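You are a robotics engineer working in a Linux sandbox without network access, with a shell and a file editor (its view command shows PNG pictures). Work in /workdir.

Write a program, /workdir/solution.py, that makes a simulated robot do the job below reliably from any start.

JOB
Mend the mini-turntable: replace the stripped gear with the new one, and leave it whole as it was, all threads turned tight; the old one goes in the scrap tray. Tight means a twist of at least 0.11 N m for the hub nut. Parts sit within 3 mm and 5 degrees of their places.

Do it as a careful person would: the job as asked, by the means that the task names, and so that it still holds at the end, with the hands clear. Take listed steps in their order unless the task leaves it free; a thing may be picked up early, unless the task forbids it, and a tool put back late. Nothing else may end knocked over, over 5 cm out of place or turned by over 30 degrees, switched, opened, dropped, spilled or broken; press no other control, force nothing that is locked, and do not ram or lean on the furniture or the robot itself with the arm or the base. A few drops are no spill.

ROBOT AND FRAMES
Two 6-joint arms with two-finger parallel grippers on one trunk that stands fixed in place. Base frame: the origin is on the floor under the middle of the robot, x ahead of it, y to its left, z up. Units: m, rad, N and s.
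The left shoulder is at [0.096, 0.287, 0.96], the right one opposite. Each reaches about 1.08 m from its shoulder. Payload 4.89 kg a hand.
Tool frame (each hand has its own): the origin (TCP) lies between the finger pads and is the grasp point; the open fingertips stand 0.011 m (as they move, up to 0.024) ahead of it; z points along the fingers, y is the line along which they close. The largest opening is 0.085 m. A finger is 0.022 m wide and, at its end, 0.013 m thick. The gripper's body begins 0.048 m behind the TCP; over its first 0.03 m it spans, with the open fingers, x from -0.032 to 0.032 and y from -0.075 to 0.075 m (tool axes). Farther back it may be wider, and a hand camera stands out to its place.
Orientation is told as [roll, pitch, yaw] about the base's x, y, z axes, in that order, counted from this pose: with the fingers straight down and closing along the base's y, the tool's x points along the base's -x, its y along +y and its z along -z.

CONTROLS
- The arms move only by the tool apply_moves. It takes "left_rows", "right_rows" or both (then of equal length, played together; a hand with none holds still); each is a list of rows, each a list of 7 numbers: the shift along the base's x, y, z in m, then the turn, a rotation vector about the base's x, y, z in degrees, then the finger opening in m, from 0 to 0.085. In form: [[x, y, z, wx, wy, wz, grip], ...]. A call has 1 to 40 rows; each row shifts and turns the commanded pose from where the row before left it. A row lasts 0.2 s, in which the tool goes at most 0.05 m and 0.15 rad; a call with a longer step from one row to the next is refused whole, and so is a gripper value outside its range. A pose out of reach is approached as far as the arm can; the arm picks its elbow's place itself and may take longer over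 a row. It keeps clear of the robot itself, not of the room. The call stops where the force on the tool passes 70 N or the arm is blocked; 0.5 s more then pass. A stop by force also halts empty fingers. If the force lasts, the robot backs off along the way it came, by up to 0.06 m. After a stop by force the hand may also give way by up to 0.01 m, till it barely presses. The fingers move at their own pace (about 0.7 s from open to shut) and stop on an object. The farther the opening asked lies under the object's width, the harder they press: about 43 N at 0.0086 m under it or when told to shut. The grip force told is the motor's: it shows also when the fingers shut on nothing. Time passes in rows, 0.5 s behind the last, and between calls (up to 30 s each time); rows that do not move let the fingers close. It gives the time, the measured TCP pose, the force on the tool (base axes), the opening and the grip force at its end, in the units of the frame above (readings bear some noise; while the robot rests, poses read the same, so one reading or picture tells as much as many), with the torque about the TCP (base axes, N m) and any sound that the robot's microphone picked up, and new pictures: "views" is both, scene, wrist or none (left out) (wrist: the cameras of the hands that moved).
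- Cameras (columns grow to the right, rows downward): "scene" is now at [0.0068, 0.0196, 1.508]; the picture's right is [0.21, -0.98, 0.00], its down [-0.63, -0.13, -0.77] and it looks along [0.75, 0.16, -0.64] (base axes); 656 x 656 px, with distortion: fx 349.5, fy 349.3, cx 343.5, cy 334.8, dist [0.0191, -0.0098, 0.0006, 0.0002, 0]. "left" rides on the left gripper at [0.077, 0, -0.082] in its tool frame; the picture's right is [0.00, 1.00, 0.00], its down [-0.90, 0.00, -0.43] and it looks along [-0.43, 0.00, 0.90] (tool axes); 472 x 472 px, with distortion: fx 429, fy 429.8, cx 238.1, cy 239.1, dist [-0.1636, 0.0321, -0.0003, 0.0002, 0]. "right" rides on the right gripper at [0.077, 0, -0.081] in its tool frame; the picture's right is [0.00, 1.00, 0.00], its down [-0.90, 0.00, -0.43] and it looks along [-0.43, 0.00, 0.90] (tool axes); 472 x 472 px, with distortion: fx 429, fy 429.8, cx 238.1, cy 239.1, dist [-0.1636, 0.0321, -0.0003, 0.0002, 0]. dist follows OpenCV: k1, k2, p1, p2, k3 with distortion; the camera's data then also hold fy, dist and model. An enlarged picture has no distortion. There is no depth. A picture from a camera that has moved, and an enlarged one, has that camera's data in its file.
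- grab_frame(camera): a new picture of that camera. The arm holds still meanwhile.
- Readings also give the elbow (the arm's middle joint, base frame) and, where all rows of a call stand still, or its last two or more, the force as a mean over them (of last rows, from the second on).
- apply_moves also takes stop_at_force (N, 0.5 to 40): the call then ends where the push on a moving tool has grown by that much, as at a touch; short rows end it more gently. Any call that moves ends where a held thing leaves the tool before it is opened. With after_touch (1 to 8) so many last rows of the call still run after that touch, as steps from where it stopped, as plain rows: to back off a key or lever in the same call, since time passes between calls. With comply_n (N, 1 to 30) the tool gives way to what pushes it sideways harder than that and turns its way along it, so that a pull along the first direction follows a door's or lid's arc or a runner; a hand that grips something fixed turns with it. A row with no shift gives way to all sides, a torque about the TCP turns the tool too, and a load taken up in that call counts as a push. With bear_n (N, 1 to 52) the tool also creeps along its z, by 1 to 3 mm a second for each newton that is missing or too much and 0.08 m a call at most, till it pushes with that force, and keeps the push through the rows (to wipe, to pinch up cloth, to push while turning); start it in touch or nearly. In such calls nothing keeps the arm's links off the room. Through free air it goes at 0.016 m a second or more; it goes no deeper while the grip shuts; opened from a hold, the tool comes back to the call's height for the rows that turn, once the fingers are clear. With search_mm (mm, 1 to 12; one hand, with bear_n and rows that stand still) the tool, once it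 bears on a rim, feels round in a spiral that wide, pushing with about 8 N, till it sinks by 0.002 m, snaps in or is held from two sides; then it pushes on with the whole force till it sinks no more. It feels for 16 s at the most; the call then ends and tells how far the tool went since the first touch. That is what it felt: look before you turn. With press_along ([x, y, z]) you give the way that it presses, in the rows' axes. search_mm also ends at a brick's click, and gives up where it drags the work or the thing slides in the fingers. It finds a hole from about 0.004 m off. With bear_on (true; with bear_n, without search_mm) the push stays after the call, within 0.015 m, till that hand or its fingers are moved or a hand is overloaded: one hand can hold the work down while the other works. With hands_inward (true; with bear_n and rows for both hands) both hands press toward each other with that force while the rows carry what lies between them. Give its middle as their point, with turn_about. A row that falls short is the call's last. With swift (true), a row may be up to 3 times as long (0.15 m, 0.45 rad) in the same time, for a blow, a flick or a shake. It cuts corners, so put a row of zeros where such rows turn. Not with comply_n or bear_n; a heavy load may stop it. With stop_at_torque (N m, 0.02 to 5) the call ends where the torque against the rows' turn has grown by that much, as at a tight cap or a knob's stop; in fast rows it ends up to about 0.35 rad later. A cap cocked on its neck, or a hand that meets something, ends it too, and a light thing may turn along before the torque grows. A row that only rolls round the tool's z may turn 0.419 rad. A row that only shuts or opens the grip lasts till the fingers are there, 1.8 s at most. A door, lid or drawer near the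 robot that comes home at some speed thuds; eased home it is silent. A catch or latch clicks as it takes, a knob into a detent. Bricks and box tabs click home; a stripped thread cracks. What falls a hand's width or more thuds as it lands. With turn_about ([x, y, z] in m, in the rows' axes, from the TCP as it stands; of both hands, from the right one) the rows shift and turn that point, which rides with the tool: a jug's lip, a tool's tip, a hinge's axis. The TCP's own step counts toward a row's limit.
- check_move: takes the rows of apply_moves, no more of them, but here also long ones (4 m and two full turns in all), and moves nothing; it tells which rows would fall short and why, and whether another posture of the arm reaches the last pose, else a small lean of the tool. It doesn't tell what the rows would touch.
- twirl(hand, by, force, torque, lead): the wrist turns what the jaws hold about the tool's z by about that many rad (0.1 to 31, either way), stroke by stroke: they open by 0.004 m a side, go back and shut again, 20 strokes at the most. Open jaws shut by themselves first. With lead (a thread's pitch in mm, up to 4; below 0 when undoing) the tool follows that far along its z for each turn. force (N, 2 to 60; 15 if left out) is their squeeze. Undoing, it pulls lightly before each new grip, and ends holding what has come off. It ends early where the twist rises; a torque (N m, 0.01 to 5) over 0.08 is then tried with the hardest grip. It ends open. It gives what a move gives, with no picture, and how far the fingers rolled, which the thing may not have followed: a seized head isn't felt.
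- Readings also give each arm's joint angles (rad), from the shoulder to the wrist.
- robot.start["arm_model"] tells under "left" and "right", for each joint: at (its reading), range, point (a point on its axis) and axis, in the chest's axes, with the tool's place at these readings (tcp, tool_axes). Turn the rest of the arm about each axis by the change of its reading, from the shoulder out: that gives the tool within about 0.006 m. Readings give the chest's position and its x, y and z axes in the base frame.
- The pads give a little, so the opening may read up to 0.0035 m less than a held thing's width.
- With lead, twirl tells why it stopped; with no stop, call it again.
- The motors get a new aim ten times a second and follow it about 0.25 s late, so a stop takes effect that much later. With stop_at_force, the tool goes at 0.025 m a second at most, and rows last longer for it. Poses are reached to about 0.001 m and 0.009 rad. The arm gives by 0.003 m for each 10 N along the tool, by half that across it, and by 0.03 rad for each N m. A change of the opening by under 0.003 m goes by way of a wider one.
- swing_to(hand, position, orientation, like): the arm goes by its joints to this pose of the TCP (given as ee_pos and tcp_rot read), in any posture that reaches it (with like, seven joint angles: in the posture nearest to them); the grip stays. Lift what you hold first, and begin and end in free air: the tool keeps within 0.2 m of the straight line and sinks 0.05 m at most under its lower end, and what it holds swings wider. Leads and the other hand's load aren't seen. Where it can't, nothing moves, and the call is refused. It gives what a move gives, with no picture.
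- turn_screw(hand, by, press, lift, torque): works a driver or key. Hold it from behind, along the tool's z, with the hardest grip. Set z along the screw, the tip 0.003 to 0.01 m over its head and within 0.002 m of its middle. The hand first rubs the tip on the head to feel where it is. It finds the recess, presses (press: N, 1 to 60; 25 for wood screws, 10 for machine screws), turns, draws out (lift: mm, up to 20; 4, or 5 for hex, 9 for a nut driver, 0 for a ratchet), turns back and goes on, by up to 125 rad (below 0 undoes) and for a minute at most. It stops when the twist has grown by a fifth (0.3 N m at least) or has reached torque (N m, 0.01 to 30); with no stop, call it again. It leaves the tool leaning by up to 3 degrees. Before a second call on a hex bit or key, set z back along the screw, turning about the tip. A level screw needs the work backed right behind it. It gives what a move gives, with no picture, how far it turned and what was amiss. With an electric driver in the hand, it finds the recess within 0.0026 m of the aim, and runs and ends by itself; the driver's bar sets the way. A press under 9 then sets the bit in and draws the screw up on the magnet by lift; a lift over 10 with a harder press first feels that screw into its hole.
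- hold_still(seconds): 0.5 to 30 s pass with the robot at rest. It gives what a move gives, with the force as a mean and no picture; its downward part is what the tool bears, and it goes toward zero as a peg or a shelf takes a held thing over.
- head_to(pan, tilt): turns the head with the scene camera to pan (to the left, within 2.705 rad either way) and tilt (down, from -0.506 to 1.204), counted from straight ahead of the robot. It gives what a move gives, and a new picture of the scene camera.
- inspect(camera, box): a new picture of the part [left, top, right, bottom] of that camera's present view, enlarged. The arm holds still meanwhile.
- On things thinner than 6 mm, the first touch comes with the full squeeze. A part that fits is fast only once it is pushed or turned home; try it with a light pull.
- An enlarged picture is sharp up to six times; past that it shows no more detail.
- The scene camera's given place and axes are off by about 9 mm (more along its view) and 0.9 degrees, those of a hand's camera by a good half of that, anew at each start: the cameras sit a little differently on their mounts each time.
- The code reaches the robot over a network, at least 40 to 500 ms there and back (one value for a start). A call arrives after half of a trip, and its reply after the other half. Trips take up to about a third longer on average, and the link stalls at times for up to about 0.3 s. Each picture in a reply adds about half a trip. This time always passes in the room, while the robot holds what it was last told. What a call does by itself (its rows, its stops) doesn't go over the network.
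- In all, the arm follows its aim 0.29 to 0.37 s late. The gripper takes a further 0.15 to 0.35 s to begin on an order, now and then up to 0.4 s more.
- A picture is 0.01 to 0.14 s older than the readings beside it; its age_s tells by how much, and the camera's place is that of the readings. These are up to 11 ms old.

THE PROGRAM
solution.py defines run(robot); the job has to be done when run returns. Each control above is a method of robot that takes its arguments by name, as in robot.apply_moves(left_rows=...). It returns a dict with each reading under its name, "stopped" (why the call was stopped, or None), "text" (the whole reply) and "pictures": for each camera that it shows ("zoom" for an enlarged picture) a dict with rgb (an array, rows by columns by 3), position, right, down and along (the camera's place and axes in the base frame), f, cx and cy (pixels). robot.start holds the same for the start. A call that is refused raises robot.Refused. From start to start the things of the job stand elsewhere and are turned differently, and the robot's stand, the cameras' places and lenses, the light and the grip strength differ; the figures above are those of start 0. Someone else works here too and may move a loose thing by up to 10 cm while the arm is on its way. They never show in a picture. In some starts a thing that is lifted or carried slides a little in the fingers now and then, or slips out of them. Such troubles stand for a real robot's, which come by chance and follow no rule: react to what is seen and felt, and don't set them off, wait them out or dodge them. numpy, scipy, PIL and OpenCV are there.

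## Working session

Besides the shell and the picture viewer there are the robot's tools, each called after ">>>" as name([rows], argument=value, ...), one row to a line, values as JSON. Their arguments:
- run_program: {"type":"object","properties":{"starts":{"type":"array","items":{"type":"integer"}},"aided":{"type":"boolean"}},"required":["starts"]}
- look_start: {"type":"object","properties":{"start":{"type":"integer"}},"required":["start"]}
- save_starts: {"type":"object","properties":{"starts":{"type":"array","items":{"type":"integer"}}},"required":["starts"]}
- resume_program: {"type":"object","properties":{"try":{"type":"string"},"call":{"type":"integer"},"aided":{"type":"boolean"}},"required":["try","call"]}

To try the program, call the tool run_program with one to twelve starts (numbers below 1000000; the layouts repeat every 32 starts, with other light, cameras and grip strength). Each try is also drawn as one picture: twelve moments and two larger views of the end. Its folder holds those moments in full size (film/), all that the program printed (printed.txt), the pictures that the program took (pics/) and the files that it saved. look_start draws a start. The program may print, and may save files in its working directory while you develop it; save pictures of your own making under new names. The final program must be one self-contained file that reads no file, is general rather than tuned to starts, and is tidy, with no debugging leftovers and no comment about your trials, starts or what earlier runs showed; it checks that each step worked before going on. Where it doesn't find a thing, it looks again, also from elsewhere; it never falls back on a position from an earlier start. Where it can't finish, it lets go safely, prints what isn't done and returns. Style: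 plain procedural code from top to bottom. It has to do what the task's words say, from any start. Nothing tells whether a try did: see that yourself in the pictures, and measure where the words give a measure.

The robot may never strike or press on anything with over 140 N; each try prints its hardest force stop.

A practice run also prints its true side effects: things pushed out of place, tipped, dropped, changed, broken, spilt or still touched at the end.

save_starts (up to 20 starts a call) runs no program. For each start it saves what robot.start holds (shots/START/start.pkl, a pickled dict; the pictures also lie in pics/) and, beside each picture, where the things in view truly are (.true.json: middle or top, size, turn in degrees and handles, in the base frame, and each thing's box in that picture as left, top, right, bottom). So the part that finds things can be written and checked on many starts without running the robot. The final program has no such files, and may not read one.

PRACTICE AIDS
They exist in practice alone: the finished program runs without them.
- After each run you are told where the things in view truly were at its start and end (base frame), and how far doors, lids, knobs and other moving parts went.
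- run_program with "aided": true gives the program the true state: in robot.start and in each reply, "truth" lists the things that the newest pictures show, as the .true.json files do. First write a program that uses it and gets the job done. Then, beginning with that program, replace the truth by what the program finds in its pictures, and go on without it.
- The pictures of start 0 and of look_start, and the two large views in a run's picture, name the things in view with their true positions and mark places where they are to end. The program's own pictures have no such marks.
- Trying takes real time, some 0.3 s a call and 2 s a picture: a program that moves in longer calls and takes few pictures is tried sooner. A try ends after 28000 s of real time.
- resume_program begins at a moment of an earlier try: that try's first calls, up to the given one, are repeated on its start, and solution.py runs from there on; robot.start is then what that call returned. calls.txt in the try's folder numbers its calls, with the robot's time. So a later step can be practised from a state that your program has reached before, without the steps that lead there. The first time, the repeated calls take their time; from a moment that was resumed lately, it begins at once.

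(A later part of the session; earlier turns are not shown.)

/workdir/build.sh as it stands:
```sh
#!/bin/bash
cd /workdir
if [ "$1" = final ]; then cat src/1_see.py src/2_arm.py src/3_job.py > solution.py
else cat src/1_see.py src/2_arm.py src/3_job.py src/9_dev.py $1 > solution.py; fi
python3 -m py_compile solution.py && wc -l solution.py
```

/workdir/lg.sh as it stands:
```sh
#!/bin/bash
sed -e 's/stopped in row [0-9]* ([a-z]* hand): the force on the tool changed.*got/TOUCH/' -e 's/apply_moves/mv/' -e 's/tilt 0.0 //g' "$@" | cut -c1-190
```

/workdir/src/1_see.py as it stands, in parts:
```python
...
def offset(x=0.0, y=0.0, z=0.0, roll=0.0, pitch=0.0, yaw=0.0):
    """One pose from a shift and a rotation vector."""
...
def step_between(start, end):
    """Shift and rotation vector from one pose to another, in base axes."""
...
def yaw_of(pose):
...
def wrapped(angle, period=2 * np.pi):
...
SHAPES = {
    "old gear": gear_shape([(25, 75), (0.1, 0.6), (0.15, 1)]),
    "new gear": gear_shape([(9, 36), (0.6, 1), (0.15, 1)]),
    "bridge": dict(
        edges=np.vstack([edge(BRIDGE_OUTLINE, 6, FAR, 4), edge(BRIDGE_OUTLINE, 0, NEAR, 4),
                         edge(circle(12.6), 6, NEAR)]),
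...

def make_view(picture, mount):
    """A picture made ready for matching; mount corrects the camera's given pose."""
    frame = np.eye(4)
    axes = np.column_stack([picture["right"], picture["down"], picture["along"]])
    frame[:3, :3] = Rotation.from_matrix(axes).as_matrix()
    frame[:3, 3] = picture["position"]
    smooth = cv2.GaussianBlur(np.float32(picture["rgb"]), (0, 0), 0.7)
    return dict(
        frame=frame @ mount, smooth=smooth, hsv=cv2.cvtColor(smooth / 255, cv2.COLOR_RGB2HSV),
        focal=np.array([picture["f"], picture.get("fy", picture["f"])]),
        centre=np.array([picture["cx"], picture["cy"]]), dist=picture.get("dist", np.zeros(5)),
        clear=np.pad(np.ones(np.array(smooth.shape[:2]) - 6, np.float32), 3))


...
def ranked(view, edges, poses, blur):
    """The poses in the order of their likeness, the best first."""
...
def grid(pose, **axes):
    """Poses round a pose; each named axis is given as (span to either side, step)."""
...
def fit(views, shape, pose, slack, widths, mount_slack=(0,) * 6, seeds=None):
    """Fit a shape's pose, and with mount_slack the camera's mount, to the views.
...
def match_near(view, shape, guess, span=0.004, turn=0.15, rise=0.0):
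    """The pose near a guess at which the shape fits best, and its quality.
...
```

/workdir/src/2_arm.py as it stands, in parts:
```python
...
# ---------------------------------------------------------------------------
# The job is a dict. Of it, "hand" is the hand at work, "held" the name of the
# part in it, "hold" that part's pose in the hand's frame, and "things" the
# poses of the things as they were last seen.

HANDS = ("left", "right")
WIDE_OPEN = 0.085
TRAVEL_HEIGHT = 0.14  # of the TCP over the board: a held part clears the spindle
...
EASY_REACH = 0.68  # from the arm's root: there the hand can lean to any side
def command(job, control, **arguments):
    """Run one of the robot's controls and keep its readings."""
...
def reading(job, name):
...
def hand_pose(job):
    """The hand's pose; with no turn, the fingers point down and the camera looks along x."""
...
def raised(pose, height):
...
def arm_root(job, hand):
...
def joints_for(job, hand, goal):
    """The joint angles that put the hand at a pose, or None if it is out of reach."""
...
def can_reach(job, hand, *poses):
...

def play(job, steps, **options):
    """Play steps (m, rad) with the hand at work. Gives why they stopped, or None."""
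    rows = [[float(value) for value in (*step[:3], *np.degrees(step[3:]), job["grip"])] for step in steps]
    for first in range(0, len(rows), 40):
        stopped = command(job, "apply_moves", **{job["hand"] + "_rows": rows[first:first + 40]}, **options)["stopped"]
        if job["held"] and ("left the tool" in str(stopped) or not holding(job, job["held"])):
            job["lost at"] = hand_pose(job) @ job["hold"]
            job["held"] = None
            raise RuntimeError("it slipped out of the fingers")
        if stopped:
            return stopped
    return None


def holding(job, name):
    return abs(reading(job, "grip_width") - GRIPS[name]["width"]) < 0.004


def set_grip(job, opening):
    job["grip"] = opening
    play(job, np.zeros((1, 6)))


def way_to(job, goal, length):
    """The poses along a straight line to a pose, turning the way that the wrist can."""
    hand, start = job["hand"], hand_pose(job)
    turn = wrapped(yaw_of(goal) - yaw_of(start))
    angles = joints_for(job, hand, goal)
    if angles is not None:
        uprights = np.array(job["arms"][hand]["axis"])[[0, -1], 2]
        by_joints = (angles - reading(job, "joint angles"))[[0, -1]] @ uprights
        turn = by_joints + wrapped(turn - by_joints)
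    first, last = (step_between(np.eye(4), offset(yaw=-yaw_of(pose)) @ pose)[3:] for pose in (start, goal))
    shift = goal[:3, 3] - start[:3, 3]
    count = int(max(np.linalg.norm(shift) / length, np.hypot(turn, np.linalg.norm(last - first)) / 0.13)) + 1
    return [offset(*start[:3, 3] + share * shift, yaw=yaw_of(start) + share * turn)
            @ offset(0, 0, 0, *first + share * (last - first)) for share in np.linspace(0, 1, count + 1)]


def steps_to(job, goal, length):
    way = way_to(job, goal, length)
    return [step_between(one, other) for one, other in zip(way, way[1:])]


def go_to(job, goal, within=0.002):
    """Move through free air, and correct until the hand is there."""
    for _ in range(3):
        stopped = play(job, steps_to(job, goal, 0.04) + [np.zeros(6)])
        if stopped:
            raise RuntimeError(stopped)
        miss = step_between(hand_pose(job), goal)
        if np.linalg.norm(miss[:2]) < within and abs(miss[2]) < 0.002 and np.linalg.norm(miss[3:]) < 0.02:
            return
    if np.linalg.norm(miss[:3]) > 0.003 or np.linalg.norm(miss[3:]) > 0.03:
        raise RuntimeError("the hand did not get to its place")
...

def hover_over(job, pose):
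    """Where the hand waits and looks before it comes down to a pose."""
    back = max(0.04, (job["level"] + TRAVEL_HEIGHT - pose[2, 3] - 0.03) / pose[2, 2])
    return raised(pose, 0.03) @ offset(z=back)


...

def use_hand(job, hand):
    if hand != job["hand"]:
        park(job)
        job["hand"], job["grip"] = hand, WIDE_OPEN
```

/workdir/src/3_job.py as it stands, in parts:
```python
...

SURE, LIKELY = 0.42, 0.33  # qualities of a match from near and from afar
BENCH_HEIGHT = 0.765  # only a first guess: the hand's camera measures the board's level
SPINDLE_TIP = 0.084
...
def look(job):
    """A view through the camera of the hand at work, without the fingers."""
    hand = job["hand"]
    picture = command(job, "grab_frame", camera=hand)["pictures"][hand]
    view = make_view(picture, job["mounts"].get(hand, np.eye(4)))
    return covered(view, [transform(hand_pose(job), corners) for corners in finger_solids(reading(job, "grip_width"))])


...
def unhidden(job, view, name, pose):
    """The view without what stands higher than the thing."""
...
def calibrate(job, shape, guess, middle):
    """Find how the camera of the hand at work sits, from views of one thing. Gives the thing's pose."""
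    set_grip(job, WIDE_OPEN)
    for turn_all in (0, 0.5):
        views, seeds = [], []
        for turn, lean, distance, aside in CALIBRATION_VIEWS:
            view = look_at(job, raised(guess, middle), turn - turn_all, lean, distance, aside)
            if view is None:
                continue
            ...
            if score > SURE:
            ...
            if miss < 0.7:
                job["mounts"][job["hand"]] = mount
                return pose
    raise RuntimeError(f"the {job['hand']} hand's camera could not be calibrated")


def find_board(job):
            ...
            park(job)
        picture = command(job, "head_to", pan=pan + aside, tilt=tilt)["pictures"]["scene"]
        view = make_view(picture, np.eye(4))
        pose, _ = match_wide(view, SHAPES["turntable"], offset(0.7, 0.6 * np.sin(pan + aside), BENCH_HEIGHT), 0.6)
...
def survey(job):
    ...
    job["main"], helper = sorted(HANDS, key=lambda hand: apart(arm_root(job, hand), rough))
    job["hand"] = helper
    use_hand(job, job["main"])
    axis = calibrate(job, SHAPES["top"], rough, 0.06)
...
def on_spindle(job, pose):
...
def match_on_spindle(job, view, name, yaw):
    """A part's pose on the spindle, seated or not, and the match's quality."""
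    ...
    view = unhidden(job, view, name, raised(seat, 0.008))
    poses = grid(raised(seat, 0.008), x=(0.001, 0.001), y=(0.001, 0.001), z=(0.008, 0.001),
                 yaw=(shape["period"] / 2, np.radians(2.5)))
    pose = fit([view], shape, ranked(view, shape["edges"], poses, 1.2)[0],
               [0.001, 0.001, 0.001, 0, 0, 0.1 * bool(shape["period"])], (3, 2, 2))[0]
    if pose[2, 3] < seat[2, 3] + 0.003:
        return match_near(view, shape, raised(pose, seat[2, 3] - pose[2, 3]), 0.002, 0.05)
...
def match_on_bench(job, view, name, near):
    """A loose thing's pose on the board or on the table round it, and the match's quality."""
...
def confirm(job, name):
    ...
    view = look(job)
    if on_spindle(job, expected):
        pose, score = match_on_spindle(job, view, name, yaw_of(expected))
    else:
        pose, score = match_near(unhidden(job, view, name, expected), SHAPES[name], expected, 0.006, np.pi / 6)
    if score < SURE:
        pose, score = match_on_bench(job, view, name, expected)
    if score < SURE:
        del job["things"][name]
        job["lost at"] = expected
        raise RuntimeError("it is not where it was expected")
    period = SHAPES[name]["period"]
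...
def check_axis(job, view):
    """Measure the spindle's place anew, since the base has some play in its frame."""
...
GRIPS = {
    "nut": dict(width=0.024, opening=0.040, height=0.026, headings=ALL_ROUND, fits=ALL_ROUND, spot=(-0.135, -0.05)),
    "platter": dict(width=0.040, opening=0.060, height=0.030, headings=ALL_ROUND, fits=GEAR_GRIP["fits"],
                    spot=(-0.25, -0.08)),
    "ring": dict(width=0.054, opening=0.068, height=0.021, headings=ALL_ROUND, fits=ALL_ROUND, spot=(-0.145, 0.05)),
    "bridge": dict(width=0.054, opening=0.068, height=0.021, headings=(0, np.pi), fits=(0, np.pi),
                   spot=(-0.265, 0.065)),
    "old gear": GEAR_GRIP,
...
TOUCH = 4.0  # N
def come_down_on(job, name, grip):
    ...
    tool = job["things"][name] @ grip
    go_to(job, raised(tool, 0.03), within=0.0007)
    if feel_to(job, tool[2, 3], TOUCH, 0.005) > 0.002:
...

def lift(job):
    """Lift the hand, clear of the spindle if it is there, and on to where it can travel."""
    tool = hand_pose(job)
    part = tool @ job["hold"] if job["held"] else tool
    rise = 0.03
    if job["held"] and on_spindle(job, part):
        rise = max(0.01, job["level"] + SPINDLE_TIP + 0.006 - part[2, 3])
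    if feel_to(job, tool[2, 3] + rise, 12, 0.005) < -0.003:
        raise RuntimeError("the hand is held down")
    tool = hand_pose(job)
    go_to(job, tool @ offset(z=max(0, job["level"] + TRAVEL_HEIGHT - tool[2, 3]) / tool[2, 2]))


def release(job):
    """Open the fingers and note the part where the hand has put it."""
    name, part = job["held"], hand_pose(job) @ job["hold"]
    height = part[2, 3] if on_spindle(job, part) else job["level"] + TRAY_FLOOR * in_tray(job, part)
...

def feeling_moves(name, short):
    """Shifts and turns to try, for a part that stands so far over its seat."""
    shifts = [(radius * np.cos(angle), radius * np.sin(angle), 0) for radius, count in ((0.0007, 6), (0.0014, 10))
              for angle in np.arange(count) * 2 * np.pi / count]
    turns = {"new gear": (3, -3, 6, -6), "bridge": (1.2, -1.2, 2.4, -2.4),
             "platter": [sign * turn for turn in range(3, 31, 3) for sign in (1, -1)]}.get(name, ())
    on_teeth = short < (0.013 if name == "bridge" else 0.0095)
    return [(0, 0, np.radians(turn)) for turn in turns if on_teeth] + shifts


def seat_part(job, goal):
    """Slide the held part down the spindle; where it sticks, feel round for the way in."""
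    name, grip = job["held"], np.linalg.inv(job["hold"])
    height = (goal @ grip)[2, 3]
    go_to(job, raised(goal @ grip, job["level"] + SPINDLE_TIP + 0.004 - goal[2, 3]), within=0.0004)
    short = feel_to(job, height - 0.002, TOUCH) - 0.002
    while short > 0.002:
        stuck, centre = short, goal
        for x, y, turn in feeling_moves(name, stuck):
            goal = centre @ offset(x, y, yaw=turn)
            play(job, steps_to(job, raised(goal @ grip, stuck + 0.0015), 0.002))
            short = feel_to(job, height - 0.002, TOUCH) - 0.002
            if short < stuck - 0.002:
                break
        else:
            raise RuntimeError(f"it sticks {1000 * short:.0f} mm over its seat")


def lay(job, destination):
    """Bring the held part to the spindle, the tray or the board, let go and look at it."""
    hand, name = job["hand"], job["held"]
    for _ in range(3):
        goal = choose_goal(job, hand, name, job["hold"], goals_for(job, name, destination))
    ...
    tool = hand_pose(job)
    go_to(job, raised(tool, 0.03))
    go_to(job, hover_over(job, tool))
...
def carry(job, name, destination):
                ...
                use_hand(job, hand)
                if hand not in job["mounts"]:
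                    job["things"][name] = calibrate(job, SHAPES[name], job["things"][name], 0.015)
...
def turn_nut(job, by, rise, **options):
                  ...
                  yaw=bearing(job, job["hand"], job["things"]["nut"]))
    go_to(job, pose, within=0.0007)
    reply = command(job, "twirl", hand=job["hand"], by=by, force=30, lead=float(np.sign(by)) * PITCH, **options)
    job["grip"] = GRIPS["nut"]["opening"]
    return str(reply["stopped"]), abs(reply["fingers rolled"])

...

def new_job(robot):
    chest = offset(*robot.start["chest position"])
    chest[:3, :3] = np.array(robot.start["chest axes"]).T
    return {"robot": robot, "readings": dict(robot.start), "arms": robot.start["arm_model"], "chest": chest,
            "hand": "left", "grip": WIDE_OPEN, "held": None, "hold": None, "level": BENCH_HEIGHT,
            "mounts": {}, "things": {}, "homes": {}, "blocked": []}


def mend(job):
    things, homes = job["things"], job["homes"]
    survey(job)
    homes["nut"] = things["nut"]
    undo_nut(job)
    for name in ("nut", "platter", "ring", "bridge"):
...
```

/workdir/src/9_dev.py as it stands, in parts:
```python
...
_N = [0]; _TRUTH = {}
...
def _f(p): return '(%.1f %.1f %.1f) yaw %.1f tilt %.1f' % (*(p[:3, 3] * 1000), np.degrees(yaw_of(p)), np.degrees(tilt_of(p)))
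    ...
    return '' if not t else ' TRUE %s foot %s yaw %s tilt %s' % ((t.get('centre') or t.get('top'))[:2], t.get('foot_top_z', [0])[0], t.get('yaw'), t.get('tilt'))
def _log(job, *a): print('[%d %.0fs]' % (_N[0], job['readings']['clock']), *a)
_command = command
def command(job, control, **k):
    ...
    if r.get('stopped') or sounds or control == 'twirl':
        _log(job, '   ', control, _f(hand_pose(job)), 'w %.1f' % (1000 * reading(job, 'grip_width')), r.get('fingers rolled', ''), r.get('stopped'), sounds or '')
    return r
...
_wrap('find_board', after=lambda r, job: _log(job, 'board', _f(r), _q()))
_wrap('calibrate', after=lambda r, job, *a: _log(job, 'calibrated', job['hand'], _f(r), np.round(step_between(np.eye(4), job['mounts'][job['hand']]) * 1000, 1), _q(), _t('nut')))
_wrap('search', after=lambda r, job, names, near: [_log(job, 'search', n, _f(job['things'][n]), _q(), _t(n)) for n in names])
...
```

View /workdir/v/a.png

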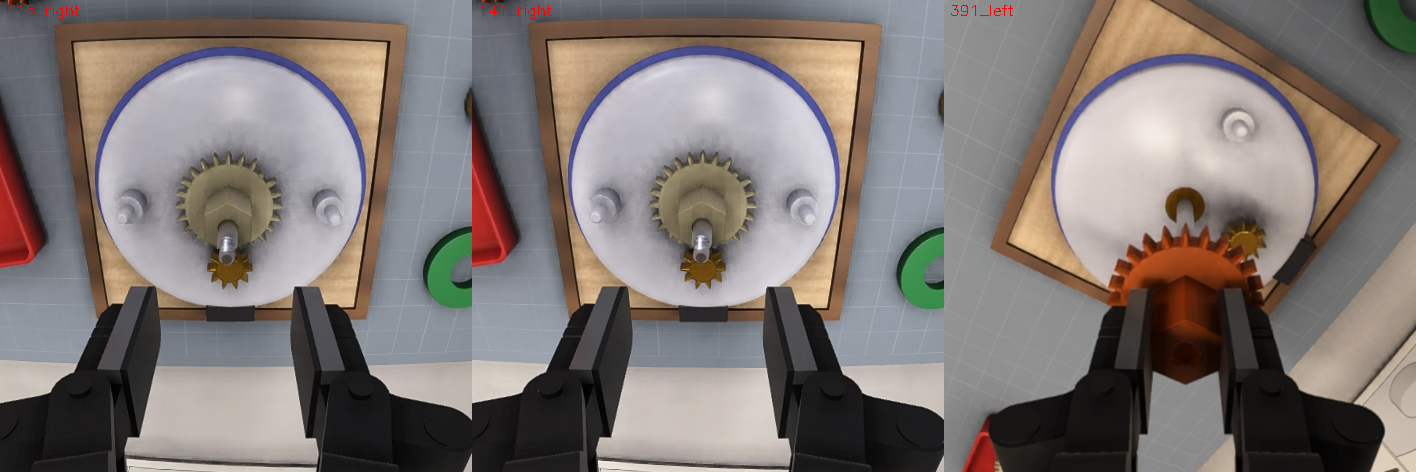

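```bash
cd /workdir && python3 - <<'EOF'
s=open('src/2_arm.py').read()
old=s[s.index('def play(job'):s.index('def hover_over(')]
new='''def holding(job, name):
    return abs(reading(job, "grip_width") - GRIPS[name]["width"]) < 0.004


def way_to(job, goal, length):
    """The poses along a straight line to a pose, turning the way that the wrist can."""
    hand, start = job["hand"], job["aim"]
    turn = wrapped(yaw_of(goal) - yaw_of(start))
    angles = joints_for(job, hand, goal)
    if angles is not None:
        uprights = np.array(job["arms"][hand]["axis"])[[0, -1], 2]
        by_joints = (angles - reading(job, "joint angles"))[[0, -1]] @ uprights
        turn = by_joints + wrapped(turn - by_joints)
    first, last = (step_between(np.eye(4), offset(yaw=-yaw_of(pose)) @ pose)[3:] for pose in (start, goal))
    shift = goal[:3, 3] - start[:3, 3]
    count = int(max(np.linalg.norm(shift) / length, np.hypot(turn, np.linalg.norm(last - first)) / 0.13)) + 1
    return [offset(*start[:3, 3] + share * shift, yaw=yaw_of(start) + share * turn)
            @ offset(0, 0, 0, *first + share * (last - first)) for share in np.linspace(0, 1, count + 1)]


def move_to(job, goal, length=0.04, **options):
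    """Move in steps of this length at most. Gives why the move was stopped, or None."""
    way = way_to(job, goal, length) + [goal]
    steps = [step_between(one, other) for one, other in zip(way, way[1:])]
    rows = [np.r_[step[:3], np.degrees(step[3:]), job["grip"]].round(6).tolist() for step in steps]
    for first in range(0, len(rows), 40):
        stopped = command(job, "apply_moves", **{job["hand"] + "_rows": rows[first:first + 40]}, **options)["stopped"]
        job["aim"] = hand_pose(job) if stopped else goal
        if job["held"] and ("left the tool" in str(stopped) or not holding(job, job["held"])):
            job["lost at"], job["held"], job["aim"] = hand_pose(job) @ job["hold"], None, hand_pose(job)
            raise RuntimeError("it slipped out of the fingers")
        if stopped:
            return stopped
    return None


def set_grip(job, opening):
    job["grip"] = opening
    move_to(job, job["aim"])


def go_to(job, goal):
    """Move through free air. The joints follow in small steps, so a small miss is only partly believed."""
    for _ in range(3):
        stopped = move_to(job, goal)
        if stopped:
            raise RuntimeError(stopped)
        miss = step_between(goal, hand_pose(job))
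        if abs(miss[:3]).max() < 0.0016 and abs(miss[3:]).max() < 0.012:
            job["aim"] = offset(*0.25 * miss[:3]) @ goal
            return
        job["aim"] = hand_pose(job)
    if abs(miss[:3]).max() > 0.003 or abs(miss[3:]).max() > 0.03:
        raise RuntimeError("the hand did not get to its place")


def travel_to(job, goal):
    """Move high over the board. Where the hand cannot turn at arm's length, it is drawn in first."""
    hand = job["hand"]
    if not can_reach(job, hand, *way_to(job, goal, 0.04)[1:]):
        for pose in (job["aim"], goal):
            outward = pose[:2, 3] - arm_root(job, hand)[:2, 3]
            go_to(job, offset(*outward * min(0, EASY_REACH / np.linalg.norm(outward) - 1)) @ pose)
    go_to(job, goal)


def feel_to(job, height, force, length=0.002):
    """Go straight up or down to a height, but stop at a touch. Gives how far the hand is over it."""
    goal = raised(job["aim"], height - job["aim"][2, 3])
    touched = move_to(job, goal, length, stop_at_force=force)
    over = hand_pose(job)[2, 3] - height
    job["aim"] = raised(goal, over) if touched else goal
    return over


'''
s=s.replace(old,new)
s=s.replace('''        job["hand"], job["grip"] = hand, WIDE_OPEN
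''','''        take_up(job, hand)
''')
s=s.replace('''def use_hand(job, hand):''','''def take_up(job, hand):
    """Make this the hand at work."""
    job["hand"], job["grip"] = hand, WIDE_OPEN
    job["aim"] = hand_pose(job)


def use_hand(job, hand):''')
s=s.replace('''# The job is a dict. Of it, "hand" is the hand at work, "held" the name of the
# part in it, "hold" that part's pose in the hand's frame, and "things" the
# poses of the things as they were last seen.''','''# The job is a dict. Of it, "hand" is the hand at work, "aim" the pose that it
# was last sent to, "held" the name of the part in it, "hold" that part's pose
# in the hand's frame, and "things" the poses of the things as last seen.''')
open('src/2_arm.py','w').write(s)

s=open('src/1_see.py').read()
old=s[s.index('def make_view('):s.index('    smooth = cv2.GaussianBlur(np.float32(picture')]
new='''def camera_pose(picture):
    pose = offset(*picture["position"])
    pose[:3, :3] = Rotation.from_matrix(np.column_stack([picture[key] for key in ("right", "down", "along")])).as_matrix()
    return pose


def make_view(picture, frame):
    """A picture made ready for matching; frame is the pose of its camera."""
'''
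s=s.replace(old,new).replace('frame=frame @ mount, smooth','frame=frame, smooth')
open('src/1_see.py','w').write(s)

s=open('src/3_job.py').read()
def rep(a,b,n=1):
    global s
    assert s.count(a)>=1,a
    s=s.replace(a,b)
rep('''make_view(picture, job["mounts"].get(hand, np.eye(4)))''','''make_view(picture, hand_pose(job) @ job["cameras"][hand])''')
rep('''make_view(picture, np.eye(4))''','''make_view(picture, camera_pose(picture))''')
rep('''                job["mounts"][job["hand"]] = mount
''','''                job["cameras"][job["hand"]] = job["cameras"][job["hand"]] @ mount
                job["calibrated"].append(job["hand"])
''')
rep('''if hand not in job["mounts"]:''','''if hand not in job["calibrated"]:''')
rep('''    job["hand"] = helper
''','''    take_up(job, helper)
''')
rep('''    if on_spindle(job, expected):
        pose, score = match_on_spindle(job, view, name, yaw_of(expected))
    else:
        pose, score = match_near(unhidden(job, view, name, expected), SHAPES[name], expected, 0.006, np.pi / 6)
    if score < SURE:
        pose, score = match_on_bench(job, view, name, expected)
    if score < SURE:
''','''    if on_spindle(job, expected):
        if name != "platter":
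            check_axis(job, view)
        pose, score = match_on_spindle(job, view, name, yaw_of(expected))
    else:
        pose, score = match_near(unhidden(job, view, name, expected), SHAPES[name], expected, 0.006, np.pi / 6)
    if score < (FAINT if on_spindle(job, pose) else SURE):
        pose, score = match_on_bench(job, view, name, expected)
    if score < (FAINT if on_spindle(job, pose) else SURE):
''')
rep('''SURE, LIKELY = 0.42, 0.33  # qualities of a match from near and from afar''','''SURE, LIKELY, FAINT = 0.42, 0.33, 0.25  # qualities of a match from near, from afar and on the spindle''')
rep('''    poses = grid(raised(seat, 0.008), x=(0.001, 0.001), y=(0.001, 0.001), z=(0.008, 0.001),
                 yaw=(shape["period"] / 2, np.radians(2.5)))
    pose = fit([view], shape, ranked(view, shape["edges"], poses, 1.2)[0],
               [0.001, 0.001, 0.001, 0, 0, 0.1 * bool(shape["period"])], (3, 2, 2))[0]
''','''    poses = grid(raised(seat, 0.008), z=(0.008, 0.001), yaw=(shape["period"] / 2, np.radians(2.5)))
    pose = fit([view], shape, ranked(view, shape["edges"], poses, 1.5)[0],
               [0.0001, 0.0001, 0.002, 0, 0, 0.1 * bool(shape["period"])], (3, 2, 2))[0]
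''')
rep('''spot=(-0.135, -0.05)''','''spot=(-0.11, -0.125)''')
rep('''spot=(-0.145, 0.05)''','''spot=(-0.27, 0.06)''')
rep('''spot=(-0.265, 0.065)''','''spot=(-0.163, 0.05)''')
rep('''raised(tool, 0.03), within=0.0007)''','''raised(tool, 0.03))''')
rep('''    go_to(job, pose, within=0.0007)
''','''    go_to(job, pose)
''')
rep('''    job["grip"] = GRIPS["nut"]["opening"]
''','''    job["grip"], job["aim"] = GRIPS["nut"]["opening"], hand_pose(job)
''')
old=s[s.index('def lift(job):'):s.index('def release(job):')]
new='''def lift(job):
    """Lift the hand, clear of the spindle if it is there, and on to where it can travel."""
    tool = job["aim"]
    rise = min(0.03, job["level"] + TRAVEL_HEIGHT - tool[2, 3])
    if job["held"] and on_spindle(job, tool @ job["hold"]):
        rise = job["level"] + SPINDLE_TIP + 0.006 - (tool @ job["hold"])[2, 3]
    if rise > 0.002 and feel_to(job, tool[2, 3] + rise, 12, 0.005) < -0.003:
        raise RuntimeError("the hand is held down")
    tool = job["aim"]
    go_to(job, tool @ offset(z=max(0, job["level"] + TRAVEL_HEIGHT - tool[2, 3]) / tool[2, 2]))


'''
s=s.replace(old,new)
old=s[s.index('def feeling_moves('):s.index('def lay(job')]
new='''def feeling_moves(name, short):
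    """Shifts along a spiral and turns to try, for a part that stands so far over its seat."""
    turns = [0] * 16
    if short < 0.013 and name == "bridge":
        turns = [0, 1, -1, 0, 2, -2] * 3
    elif short < 0.007 and name == "new gear":
        turns = [0, 2, -2, 4, -4, 7, -7] * 3
    elif short < 0.0095 and name == "platter":
        turns = [0, 0, 2, -2, 0, 4, -4, 0] + [sign * turn for turn in range(6, 31, 3) for sign in (1, -1, 1, -1)]
    spiral = [(0.0004 + 0.00006 * (k % 16)) * np.exp(2.4j * k) for k in range(len(turns))]
    return [offset(shift.real, shift.imag, yaw=np.radians(turn)) for shift, turn in zip(spiral, turns)]


def seat_part(job, goal):
    """Slide the held part down the spindle; where it sticks, feel round for the way in."""
    name, grip = job["held"], np.linalg.inv(job["hold"])
    height = (goal @ grip)[2, 3]
    go_to(job, raised(goal @ grip, job["level"] + SPINDLE_TIP + 0.004 - goal[2, 3]))
    short = feel_to(job, height - 0.002, TOUCH) - 0.002
    while short > 0.002:
        stuck, centre = short, goal
        for move in feeling_moves(name, stuck):
            goal = centre @ move
            move_to(job, raised(goal @ grip, stuck + 0.0015), 0.002)
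            short = feel_to(job, height - 0.002, TOUCH) - 0.002
            if short < stuck - 0.002:
                break
        else:
            raise RuntimeError(f"it sticks {1000 * short:.0f} mm over its seat")


'''
s=s.replace(old,new)
rep('''    release(job)
    tool = hand_pose(job)
''','''    release(job)
    tool = job["aim"]
''')
old=s[s.index('def new_job('):s.index('def mend(')]
new='''def new_job(robot):
    chest = offset(*robot.start["chest position"])
    chest[:3, :3] = np.array(robot.start["chest axes"]).T
    job = {"robot": robot, "readings": dict(robot.start), "arms": robot.start["arm_model"], "chest": chest,
           "held": None, "hold": None, "level": BENCH_HEIGHT,
           "cameras": {}, "calibrated": [], "things": {}, "homes": {}, "blocked": []}
    for hand in HANDS:
        take_up(job, hand)
        job["cameras"][hand] = np.linalg.inv(hand_pose(job)) @ camera_pose(robot.start["pictures"][hand])
    return job


'''
s=s.replace(old,new)
open('src/3_job.py','w').write(s)

s=open('src/9_dev.py').read()
rep('''def _log(job, *a): print('[%d %.0fs]' % (_N[0], job['readings']['clock']), *a)''','''_print = print; _OUT = open('log.txt', 'w')
def print(*a): _print(*a); _print(*a, file=_OUT, flush=True)
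def _log(job, *a): _print('[%d %.0fs]' % (_N[0], job['readings']['clock']), *a, file=_OUT, flush=True)''')
rep('''np.round(step_between(np.eye(4), job['mounts'][job['hand']]) * 1000, 1)''','''np.round(job['cameras'][job['hand']][:3, 3] * 1000, 1)''')
rep('''r.get('fingers rolled', ''), r.get('stopped'), sounds or '')''','''r.get('fingers rolled', ''), 'TOUCH' if 'as much as was asked' in str(r.get('stopped')) else r.get('stopped'), sounds or '', reading(job, 'wrist_force'), 'aim', _f(job['aim'])[:21])
    if control == 'grab_frame':
        np.save('cam_%03d.npy' % _N[0], np.array([hand_pose(job), job['cameras'][job['hand']], np.eye(4) * reading(job, 'grip_width')]))
        cv2.imwrite('cam_%03d.png' % _N[0], r['pictures'][job['hand']]['rgb'][:, :, ::-1])
        pickle.dump(({k: v for k, v in r['pictures'][job['hand']].items() if k != 'rgb'}, r.get('truth'), {k: v for k, v in job.items() if k != 'robot' and k != 'readings'}), open('cam_%03d.pkl' % _N[0], 'wb'))''')
open('src/9_dev.py','w').write(s)
EOF
grep -n "within\|play(\|steps_to(\|mounts" src/*.py; ./build.sh; df -h /workdir | tail -1; du -sh runs/018_start1
```

```text
src/1_see.py:338:    Edges are sought within each width in turn (pixels), at first round the seeds,
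1315 solution.py
/dev/vda        252G  1.8G   80G   3% /
18M	runs/018_start1
```

>>> run_program(starts=[2,3,5,6,7,8,10,11,16,18,21,24], aided=true)

```text
start 2: the program ran to its end; ended at 851 s after 280 calls; force stops 0; side effects: none; picture: runs/020_start2/film.png
truly, at the start (base frame, m): gear middle [0.703, 0.116, 0.781], turned 148.0 degrees; mini-turntable platter middle [0.76, 0.23, 0.826], turned -45.0 degrees; hub nut middle [0.76, 0.23, 0.844], turned -45.0 degrees; scrap tray top [0.955, 0.035, 0.769], turned -45.0 degrees; yellow painting t-shirt middle [0.629, 0.724, 0.784]
truly, at the end (base frame, m): mini-turntable platter middle [0.761, 0.23, 0.826], turned -45.0 degrees; hub nut middle [0.761, 0.23, 0.844], turned 170.0 degrees; stripped gear middle [0.958, 0.035, 0.785], turned 75.0 degrees; scrap tray top [0.955, 0.035, 0.769], turned -45.0 degrees
real 888 s, cpu 51 s, calls 280

start 3: the program ran to its end; ended at 978 s after 513 calls; force stops 0; side effects: tt worn on the floor; tt worn was dropped, not set down; picture: runs/020_start3/film.png
truly, at the start (base frame, m): gear middle [0.767, 0.047, 0.781], turned 158.0 degrees; mini-turntable platter middle [0.831, 0.159, 0.826], turned -45.0 degrees; hub nut middle [0.831, 0.159, 0.844], turned -45.0 degrees; scrap tray top [0.907, -0.09, 0.769], turned -52.0 degrees; yellow painting t-shirt middle [0.7, 0.653, 0.784]
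truly, at the end (base frame, m): gear middle [0.767, 0.047, 0.781], turned 158.0 degrees; gear bridge middle [0.751, 0.308, 0.768], turned -45.0 degrees; slip ring middle [0.682, 0.393, 0.769], turned -45.0 degrees; mini-turntable platter middle [0.597, 0.28, 0.776], turned -45.0 degrees; hub nut middle [0.665, 0.149, 0.772], turned 92.0 degrees; stripped gear middle [0.518, -0.043, 0.016], turned -55.0 degrees; scrap tray top [0.907, -0.09, 0.769], turned -52.0 degrees
platter: it slipped out of the fingers; trying again
old gear: it slipped out of the fingers; trying again
old gear: not found: old gear; trying again
old gear: not found: old gear; trying again
old gear: not found: old gear; trying again
old gear: not found: old gear; trying again
old gear: not found: old gear; trying again
old gear: not found: old gear; trying again
old gear: not found: old gear; trying again
old gear: not found: old gear; trying again
old gear: not found: old gear; trying again
old gear: not found: old gear; trying again
old gear: not found: old gear; trying again
Not done: the old gear could not be brought to the tray
real 964 s, cpu 110 s, calls 513

start 5: the program ran to its end; ended at 74 s after 44 calls; force stops 0; side effects: none; picture: runs/020_start5/film.png
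truly, at the start (base frame, m): gear middle [0.427, -0.433, 0.781], turned -14.0 degrees; mini-turntable platter middle [0.55, -0.425, 0.826], turned -90.0 degrees; hub nut middle [0.55, -0.425, 0.844], turned -90.0 degrees; scrap tray top [0.518, -0.622, 0.769], turned -79.0 degrees; scrap tray middle [0.518, -0.622, 0.776], turned -79.0 degrees; mini-turntable base middle [0.55, -0.425, 0.807], turned -90.0 degrees; repair board middle [0.53, -0.425, 0.756], turned -90.0 degrees; yellow painting t-shirt middle [0.807, 0.018, 0.784]
truly, at the end (base frame, m): gear middle [0.427, -0.433, 0.781], turned -14.0 degrees; mini-turntable platter middle [0.55, -0.425, 0.826], turned -90.0 degrees; hub nut middle [0.55, -0.425, 0.844], turned -90.0 degrees; scrap tray top [0.518, -0.622, 0.769], turned -79.0 degrees; mini-turntable base middle [0.55, -0.425, 0.807], turned -90.0 degrees; repair board middle [0.53, -0.425, 0.756], turned -90.0 degrees; scrap tray middle [0.518, -0.622, 0.776], turned -79.0 degrees; top tool cabinet drawer middle [0.719, 0.6, 0.872], slid to 0.0 (shut 0.0, open 0.375)
truly, parts that move: top tool cabinet drawer slides from 0 (shut) to 375 (open) mm: 0 at the start, 0 to 0 on the way, 0 at the end
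Not done: the fingers met something on their way down
real 75 s, cpu 14 s, calls 44

start 6: the program ran to its end; ended at 629 s after 239 calls; force stops 0; side effects: tt nut on the floor; picture: runs/020_start6/film.png
truly, at the start (base frame, m): gear middle [0.769, -0.101, 0.781], turned -1.0 degrees; mini-turntable platter middle [0.796, 0.053, 0.826], turned -45.0 degrees; hub nut middle [0.796, 0.053, 0.844], turned -45.0 degrees; scrap tray top [0.88, -0.166, 0.769], turned -109.0 degrees; yellow painting t-shirt middle [0.664, 0.547, 0.784]; scrap tray middle [0.88, -0.166, 0.776], turned -109.0 degrees
truly, at the end (base frame, m): mini-turntable platter middle [0.796, 0.053, 0.826], turned -45.0 degrees; hub nut middle [0.577, -0.009, 0.007], turned -168.0 degrees; stripped gear middle [0.88, -0.163, 0.785], turned 162.0 degrees; scrap tray top [0.88, -0.166, 0.769], turned -109.0 degrees; yellow painting t-shirt middle [0.664, 0.547, 0.784]
nut: it slipped out of the fingers; trying again
nut: it slipped out of the fingers; trying again
nut: no hand can get at it; trying again
nut: no hand can get at it; trying again
nut: no hand can get at it; trying again
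nut: no hand can get at it; trying again
nut: no hand can get at it; trying again
nut: no hand can get at it; trying again
nut: no hand can get at it; trying again
nut: no hand can get at it; trying again
nut: no hand can get at it; trying again
nut: no hand can get at it; trying again
Not done: the nut could not be brought to the spindle
real 668 s, cpu 60 s, calls 239

start 7: the program ran to its end; ended at 560 s after 205 calls; force stops 0; side effects: none; picture: runs/020_start7/film.png
truly, at the start (base frame, m): gear middle [0.78, -0.121, 0.781], turned -41.0 degrees; mini-turntable platter middle [0.796, 0.053, 0.826], turned -45.0 degrees; hub nut middle [0.796, 0.053, 0.844], turned -45.0 degrees; scrap tray top [0.9, -0.072, 0.769], turned 8.0 degrees; mini-turntable base middle [0.796, 0.053, 0.807], turned -45.0 degrees; yellow painting t-shirt middle [0.664, 0.547, 0.784]; repair board middle [0.781, 0.039, 0.756], turned -45.0 degrees
truly, at the end (base frame, m): gear middle [0.796, 0.053, 0.806], turned -45.0 degrees; gear bridge middle [0.884, 0.103, 0.779], turned -64.0 degrees; slip ring middle [0.646, 0.287, 0.769], turned -45.0 degrees; mini-turntable platter middle [0.562, 0.173, 0.776], turned -45.0 degrees; hub nut middle [0.631, 0.042, 0.772], turned -167.0 degrees; stripped gear middle [0.901, -0.071, 0.785], turned 8.0 degrees; scrap tray top [0.9, -0.072, 0.769], turned 8.0 degrees; yellow painting t-shirt middle [0.664, 0.547, 0.784]
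bridge: it slipped out of the fingers; trying again
bridge: it slipped out of the fingers; trying again
bridge: no hand can get at it; trying again
bridge: no hand can get at it; trying again
bridge: no hand can get at it; trying again
bridge: no hand can get at it; trying again
bridge: no hand can get at it; trying again
bridge: no hand can get at it; trying again
bridge: no hand can get at it; trying again
bridge: no hand can get at it; trying again
bridge: no hand can get at it; trying again
bridge: no hand can get at it; trying again
bridge: no hand can get at it; trying again
Not done: the bridge could not be brought to the spindle
real 588 s, cpu 52 s, calls 205

start 8: the program ran to its end; ended at 910 s after 350 calls; force stops 0; side effects: none; picture: runs/020_start8/film.png
truly, at the start (base frame, m): gear middle [0.821, -0.067, 0.781], turned -107.0 degrees; mini-turntable platter middle [0.76, 0.159, 0.826], turned -45.0 degrees; hub nut middle [0.76, 0.159, 0.844], turned -45.0 degrees; scrap tray top [0.955, -0.036, 0.769], turned -45.0 degrees; mini-turntable base middle [0.76, 0.159, 0.807], turned -45.0 degrees; repair board middle [0.746, 0.145, 0.756], turned -45.0 degrees
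truly, at the end (base frame, m): mini-turntable platter middle [0.76, 0.159, 0.826], turned -47.0 degrees; hub nut middle [0.76, 0.159, 0.844], turned 167.0 degrees; stripped gear middle [0.955, -0.036, 0.785], turned 105.0 degrees; scrap tray top [0.955, -0.036, 0.769], turned -45.0 degrees
new gear: it sticks 47 mm over its seat; trying again
real 1000 s, cpu 59 s, calls 350

start 10: the program ran to its end; ended at 804 s after 243 calls; force stops 0; side effects: none; picture: runs/020_start10/film.png
truly, at the start (base frame, m): gear middle [0.839, -0.107, 0.781], turned -137.0 degrees; mini-turntable platter middle [0.796, 0.124, 0.826], turned -45.0 degrees; hub nut middle [0.796, 0.124, 0.844], turned -45.0 degrees; scrap tray top [0.99, -0.071, 0.769], turned -45.0 degrees; mini-turntable base middle [0.796, 0.124, 0.807], turned -45.0 degrees; yellow painting t-shirt middle [0.664, 0.618, 0.784]; repair board middle [0.781, 0.109, 0.756], turned -45.0 degrees
truly, at the end (base frame, m): mini-turntable platter middle [0.796, 0.123, 0.826], turned -46.0 degrees; hub nut middle [0.795, 0.124, 0.844], turned 179.0 degrees; stripped gear middle [0.989, -0.068, 0.785], turned -135.0 degrees; scrap tray top [0.99, -0.071, 0.769], turned -45.0 degrees
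real 850 s, cpu 60 s, calls 243

start 11: the program ran to its end; ended at 1061 s after 441 calls; force stops 0; side effects: none; picture: runs/020_start11/film.png
truly, at the start (base frame, m): gear middle [0.88, 0.017, 0.781], turned 113.0 degrees; mini-turntable platter middle [0.76, 0.088, 0.826], turned -45.0 degrees; hub nut middle [0.76, 0.088, 0.844], turned -45.0 degrees; scrap tray top [0.816, -0.089, 0.769], turned -47.0 degrees; mini-turntable base middle [0.76, 0.088, 0.807], turned -45.0 degrees; repair board middle [0.746, 0.074, 0.756], turned -45.0 degrees; yellow painting t-shirt middle [0.629, 0.583, 0.784]
truly, at the end (base frame, m): mini-turntable platter middle [0.76, 0.089, 0.826], turned -43.0 degrees; hub nut middle [0.76, 0.089, 0.844], turned -176.0 degrees; stripped gear middle [0.819, -0.089, 0.785], turned 43.0 degrees; scrap tray top [0.816, -0.089, 0.769], turned -47.0 degrees; yellow painting t-shirt middle [0.629, 0.583, 0.784]
platter: it sticks 7 mm over its seat; trying again
nut: the fingers met something on their way down; trying again
real 1184 s, cpu 61 s, calls 441

start 16: the program ran to its end; ended at 1689 s after 790 calls; force stops 0; side effects: none; picture: runs/020_start16/film.png
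truly, at the start (base frame, m): gear middle [0.458, -0.487, 0.781], turned -157.0 degrees; mini-turntable platter middle [0.6, -0.375, 0.826], turned -90.0 degrees; hub nut middle [0.6, -0.375, 0.844], turned -90.0 degrees; scrap tray top [0.611, -0.525, 0.769], turned 9.0 degrees; scrap tray middle [0.611, -0.525, 0.776], turned 9.0 degrees; mini-turntable base middle [0.6, -0.375, 0.807], turned -90.0 degrees; repair board middle [0.58, -0.375, 0.756], turned -90.0 degrees
truly, at the end (base frame, m): mini-turntable platter middle [0.6, -0.376, 0.826], turned -94.0 degrees; hub nut middle [0.6, -0.375, 0.844], turned 154.0 degrees; stripped gear middle [0.612, -0.526, 0.785], turned -170.0 degrees; scrap tray top [0.611, -0.525, 0.769], turned 9.0 degrees; mini-turntable base middle [0.6, -0.375, 0.807], turned -90.0 degrees; repair board middle [0.58, -0.375, 0.756], turned -90.0 degrees; scrap tray middle [0.611, -0.525, 0.776], turned 9.0 degrees
new gear: the fingers did not get hold of it; trying again
platter: it has slid in the fingers; trying again
platter: it sticks 7 mm over its seat; trying again
platter: it sticks 7 mm over its seat; trying again
platter: it sticks 8 mm over its seat; trying again
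platter: it sticks 8 mm over its seat; trying again
nut: it sticks 6 mm over its seat; trying again
real 1953 s, cpu 68 s, calls 790

start 18: the program ran to its end; ended at 1030 s after 338 calls; force stops 0; side effects: none; picture: runs/020_start18/film.png
truly, at the start (base frame, m): gear middle [0.856, -0.072, 0.781], turned -173.0 degrees; mini-turntable platter middle [0.796, 0.053, 0.826], turned -45.0 degrees; hub nut middle [0.796, 0.053, 0.844], turned -45.0 degrees; scrap tray top [0.99, -0.142, 0.769], turned -45.0 degrees; yellow painting t-shirt middle [0.664, 0.547, 0.784]; mini-turntable base middle [0.796, 0.053, 0.807], turned -45.0 degrees
truly, at the end (base frame, m): mini-turntable platter middle [0.795, 0.053, 0.826], turned -45.0 degrees; hub nut middle [0.795, 0.053, 0.844], turned -171.0 degrees; stripped gear middle [0.991, -0.14, 0.785], turned 75.0 degrees; scrap tray top [0.99, -0.142, 0.769], turned -45.0 degrees; glue bottle middle [0.235, 0.768, 1.047], turned -10.0 degrees; yellow painting t-shirt middle [0.664, 0.547, 0.784]
real 1077 s, cpu 70 s, calls 338

start 21: the program ran to its end; ended at 894 s after 328 calls; force stops 0; side effects: none; picture: runs/020_start21/film.png
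truly, at the start (base frame, m): gear middle [0.867, -0.197, 0.781], turned 73.0 degrees; mini-turntable platter middle [0.796, 0.053, 0.826], turned -45.0 degrees; hub nut middle [0.796, 0.053, 0.844], turned -45.0 degrees; scrap tray top [0.99, -0.142, 0.769], turned -45.0 degrees; yellow painting t-shirt middle [0.664, 0.547, 0.784]; mini-turntable base middle [0.796, 0.053, 0.807], turned -45.0 degrees
truly, at the end (base frame, m): mini-turntable platter middle [0.795, 0.053, 0.826], turned -45.0 degrees; hub nut middle [0.795, 0.053, 0.844], turned -70.0 degrees; stripped gear middle [0.992, -0.141, 0.785], turned 75.0 degrees; scrap tray top [0.99, -0.142, 0.769], turned -45.0 degrees; yellow painting t-shirt middle [0.664, 0.547, 0.784]
old gear: the fingers met something on their way down; trying again
real 997 s, cpu 82 s, calls 328

start 24: the program ran to its end; ended at 1548 s after 696 calls; force stops 0; side effects: none; picture: runs/020_start24/film.png
truly, at the start (base frame, m): gear middle [0.846, -0.162, 0.781], turned -50.0 degrees; mini-turntable platter middle [0.796, 0.053, 0.826], turned -45.0 degrees; hub nut middle [0.796, 0.053, 0.844], turned -45.0 degrees; scrap tray top [0.99, -0.142, 0.769], turned -45.0 degrees; mini-turntable base middle [0.796, 0.053, 0.807], turned -45.0 degrees; repair board middle [0.781, 0.039, 0.756], turned -45.0 degrees
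truly, at the end (base frame, m): mini-turntable platter middle [0.796, 0.053, 0.826], turned -46.0 degrees; hub nut middle [0.796, 0.053, 0.844], turned 137.0 degrees; stripped gear middle [0.994, -0.142, 0.785], turned 75.0 degrees; scrap tray top [0.99, -0.142, 0.769], turned -45.0 degrees; yellow painting t-shirt middle [0.664, 0.547, 0.784]
platter: it sticks 14 mm over its seat; trying again
platter: the fingers met something on their way down; trying again
platter: it sticks 13 mm over its seat; trying again
nut: it sticks 0 mm over its seat; trying again
nut: it sticks 6 mm over its seat; trying again
real 1654 s, cpu 86 s, calls 696
```

```bash
cd /workdir && for s in 3 6 7; do echo == $s; grep -n -B3 -A4 "slipped" runs/020_start$s/log.txt | grep -v "hold was\|axis" | sed -e 's/stopped in row \([0-9]*\) ([a-z]* hand): the held thing left the tool; the commanded pose is now the measured one/SLIP row \1/' | ./lg.sh ; done
```

```text
== 3
18-[58 307s]   confirm platter True (830.4 159.0 815.9) yaw -45.0 q[0.89]  TRUE [0.83, 0.159] foot 0.815 yaw -45.0 tilt 0
19-[61 314s]   shut left (830.5 158.8 846.7) yaw -14.8 tilt 0.2 w 40.5 35.7
20-[62 316s]     mv (831.1 157.6 882.7) yaw -14.8 tilt 0.2 w 0.0  SLIP row 10  [1.3, -0.8, 0.3] aim (830.3 159.2 845.9) y
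21:platter: it slipped out of the fingers; trying again
22-[69 326s] search platter (830.2 158.6 815.9) yaw -45.0 q[0.15, 0.13, 0.14, 0.07, 0.9]  TRUE [0.83, 0.159] foot 0.815 yaw -45.0 tilt 0
23-[72 330s]   confirm platter True (830.4 158.7 815.9) yaw -45.0 q[0.9]  TRUE [0.83, 0.159] foot 0.815 yaw -45.0 tilt 0
24-[75 337s]   shut left (830.6 159.5 844.8) yaw -15.2 tilt 0.3 w 40.6 36.3
--
50-[123 423s]   confirm old gear True (830.0 158.6 791.1) yaw -42.6 q[0.48]  TRUE [0.829, 0.158] foot 0.79 yaw -43.0 tilt 0
51-[127 430s]   shut left (828.6 159.5 825.8) yaw -12.6 tilt 0.3 w 20.1 35.9
52-[131 439s]     mv (710.0 95.2 905.8) yaw -14.9 tilt 0.4 w 0.0  SLIP row 5 ['heard: thud, thud'] [0.3, 0.7, -0.3] aim (829.8 158.6 906.1) y
53:old gear: it slipped out of the fingers; trying again
54-old gear: not found: old gear; trying again
55-old gear: not found: old gear; trying again
56-old gear: not found: old gear; trying again
57-old gear: not found: old gear; trying again
== 6
96-[191 548s]   confirm nut True (630.4 42.8 765.0) yaw -45.3 q[0.89]  TRUE [0.63, 0.043] foot 0.765 yaw -171.0 tilt 0
97-[194 553s]   shut left (630.0 42.9 791.7) yaw -44.9 tilt 0.3 w 23.9 41.4
98-[195 556s]     mv (630.8 42.9 822.1) yaw -44.9 tilt 0.3 w 0.0  SLIP row 8  [0.3, -0.2, -0.5] aim (630.5 42.9 791.0) ya
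99:nut: it slipped out of the fingers; trying again
100-[201 565s] search nut (630.4 41.8 765.0) yaw -45.3 q[0.9]  TRUE [0.631, 0.042] foot 0.765 yaw -169.0 tilt 0
101-[203 567s]   confirm nut True (630.3 42.0 765.0) yaw -45.3 q[0.88]  TRUE [0.631, 0.042] foot 0.765 yaw -169.0 tilt 0
102-[206 573s]   shut left (630.5 41.7 790.5) yaw -45.2 tilt 0.2 w 23.7 41.9
103:nut: it slipped out of the fingers; trying again
104-[209 579s]     mv (631.3 41.6 905.2) yaw -45.2 tilt 0.1 w 40.1  None ['heard: thud, thud'] [0.6, -1.3, 0.4] aim (631.3 41.7 905.3) ya
105-[215 587s] search nut (891.7 -179.4 765.0) yaw -45.3 q[0.77, 0.22, 0.14, 0.13]  TRUE [0.577, -0.009] foot 0.0 yaw -168.0 tilt 0
106-nut: no hand can get at it; trying again
107-nut: no hand can get at it; trying again
== 7
38-[90 348s]   shut left (796.5 53.1 822.2) yaw -44.9 tilt 0.3 w 53.7 43.4
39-[93 356s]     mv (717.4 203.3 903.4) yaw -45.0 tilt 0.3 w 53.3  None ['heard: thud'] [0.3, 0.1, 0.5] aim (795.6 53.2 905.6) ya
40-[94 357s]     mv (716.5 202.9 904.4) yaw -45.0 tilt 0.1 w 0.0  SLIP row 2  [0.0, -0.3, -1.0] aim (717.4 203.3 903.4) y
41:bridge: it slipped out of the fingers; trying again
42-[100 366s] search bridge (716.2 205.0 765.3) yaw -45.0 q[0.91, 0.36, 0.33, 0.3]  TRUE [0.716, 0.205] foot 0.765 yaw -45.0 tilt 0
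43-[100 366s] CARRY old gear tray
45-[103 373s]   confirm old gear True (795.7 53.2 790.3) yaw -44.7 q[0.48]  TRUE [0.795, 0.052] foot 0.79 yaw -45.0 tilt 0
--
72-[168 492s]   confirm bridge True (716.7 204.6 765.3) yaw -45.0 q[0.8]  TRUE [0.717, 0.205] foot 0.765 yaw -45.0 tilt 0
73-[171 500s]   shut left (716.7 205.7 786.4) yaw -45.2 tilt 0.1 w 53.9 43.6
74-[175 507s]     mv (792.3 61.3 905.2) yaw -45.1 tilt 0.4 w 0.1  SLIP row 6  [-0.5, 0.6, 1.4] aim (717.0 204.4 905.1) y
75:bridge: it slipped out of the fingers; trying again
76-[180 514s] search bridge (883.1 101.3 765.3) yaw -65.0 q[0.56, 0.44, 0.33, 0.35]  TRUE [0.884, 0.103] foot 0.765 yaw -64.0 tilt 156
77-bridge: no hand can get at it; trying again
78-bridge: no hand can get at it; trying again
79-bridge: no hand can get at it; trying again
```

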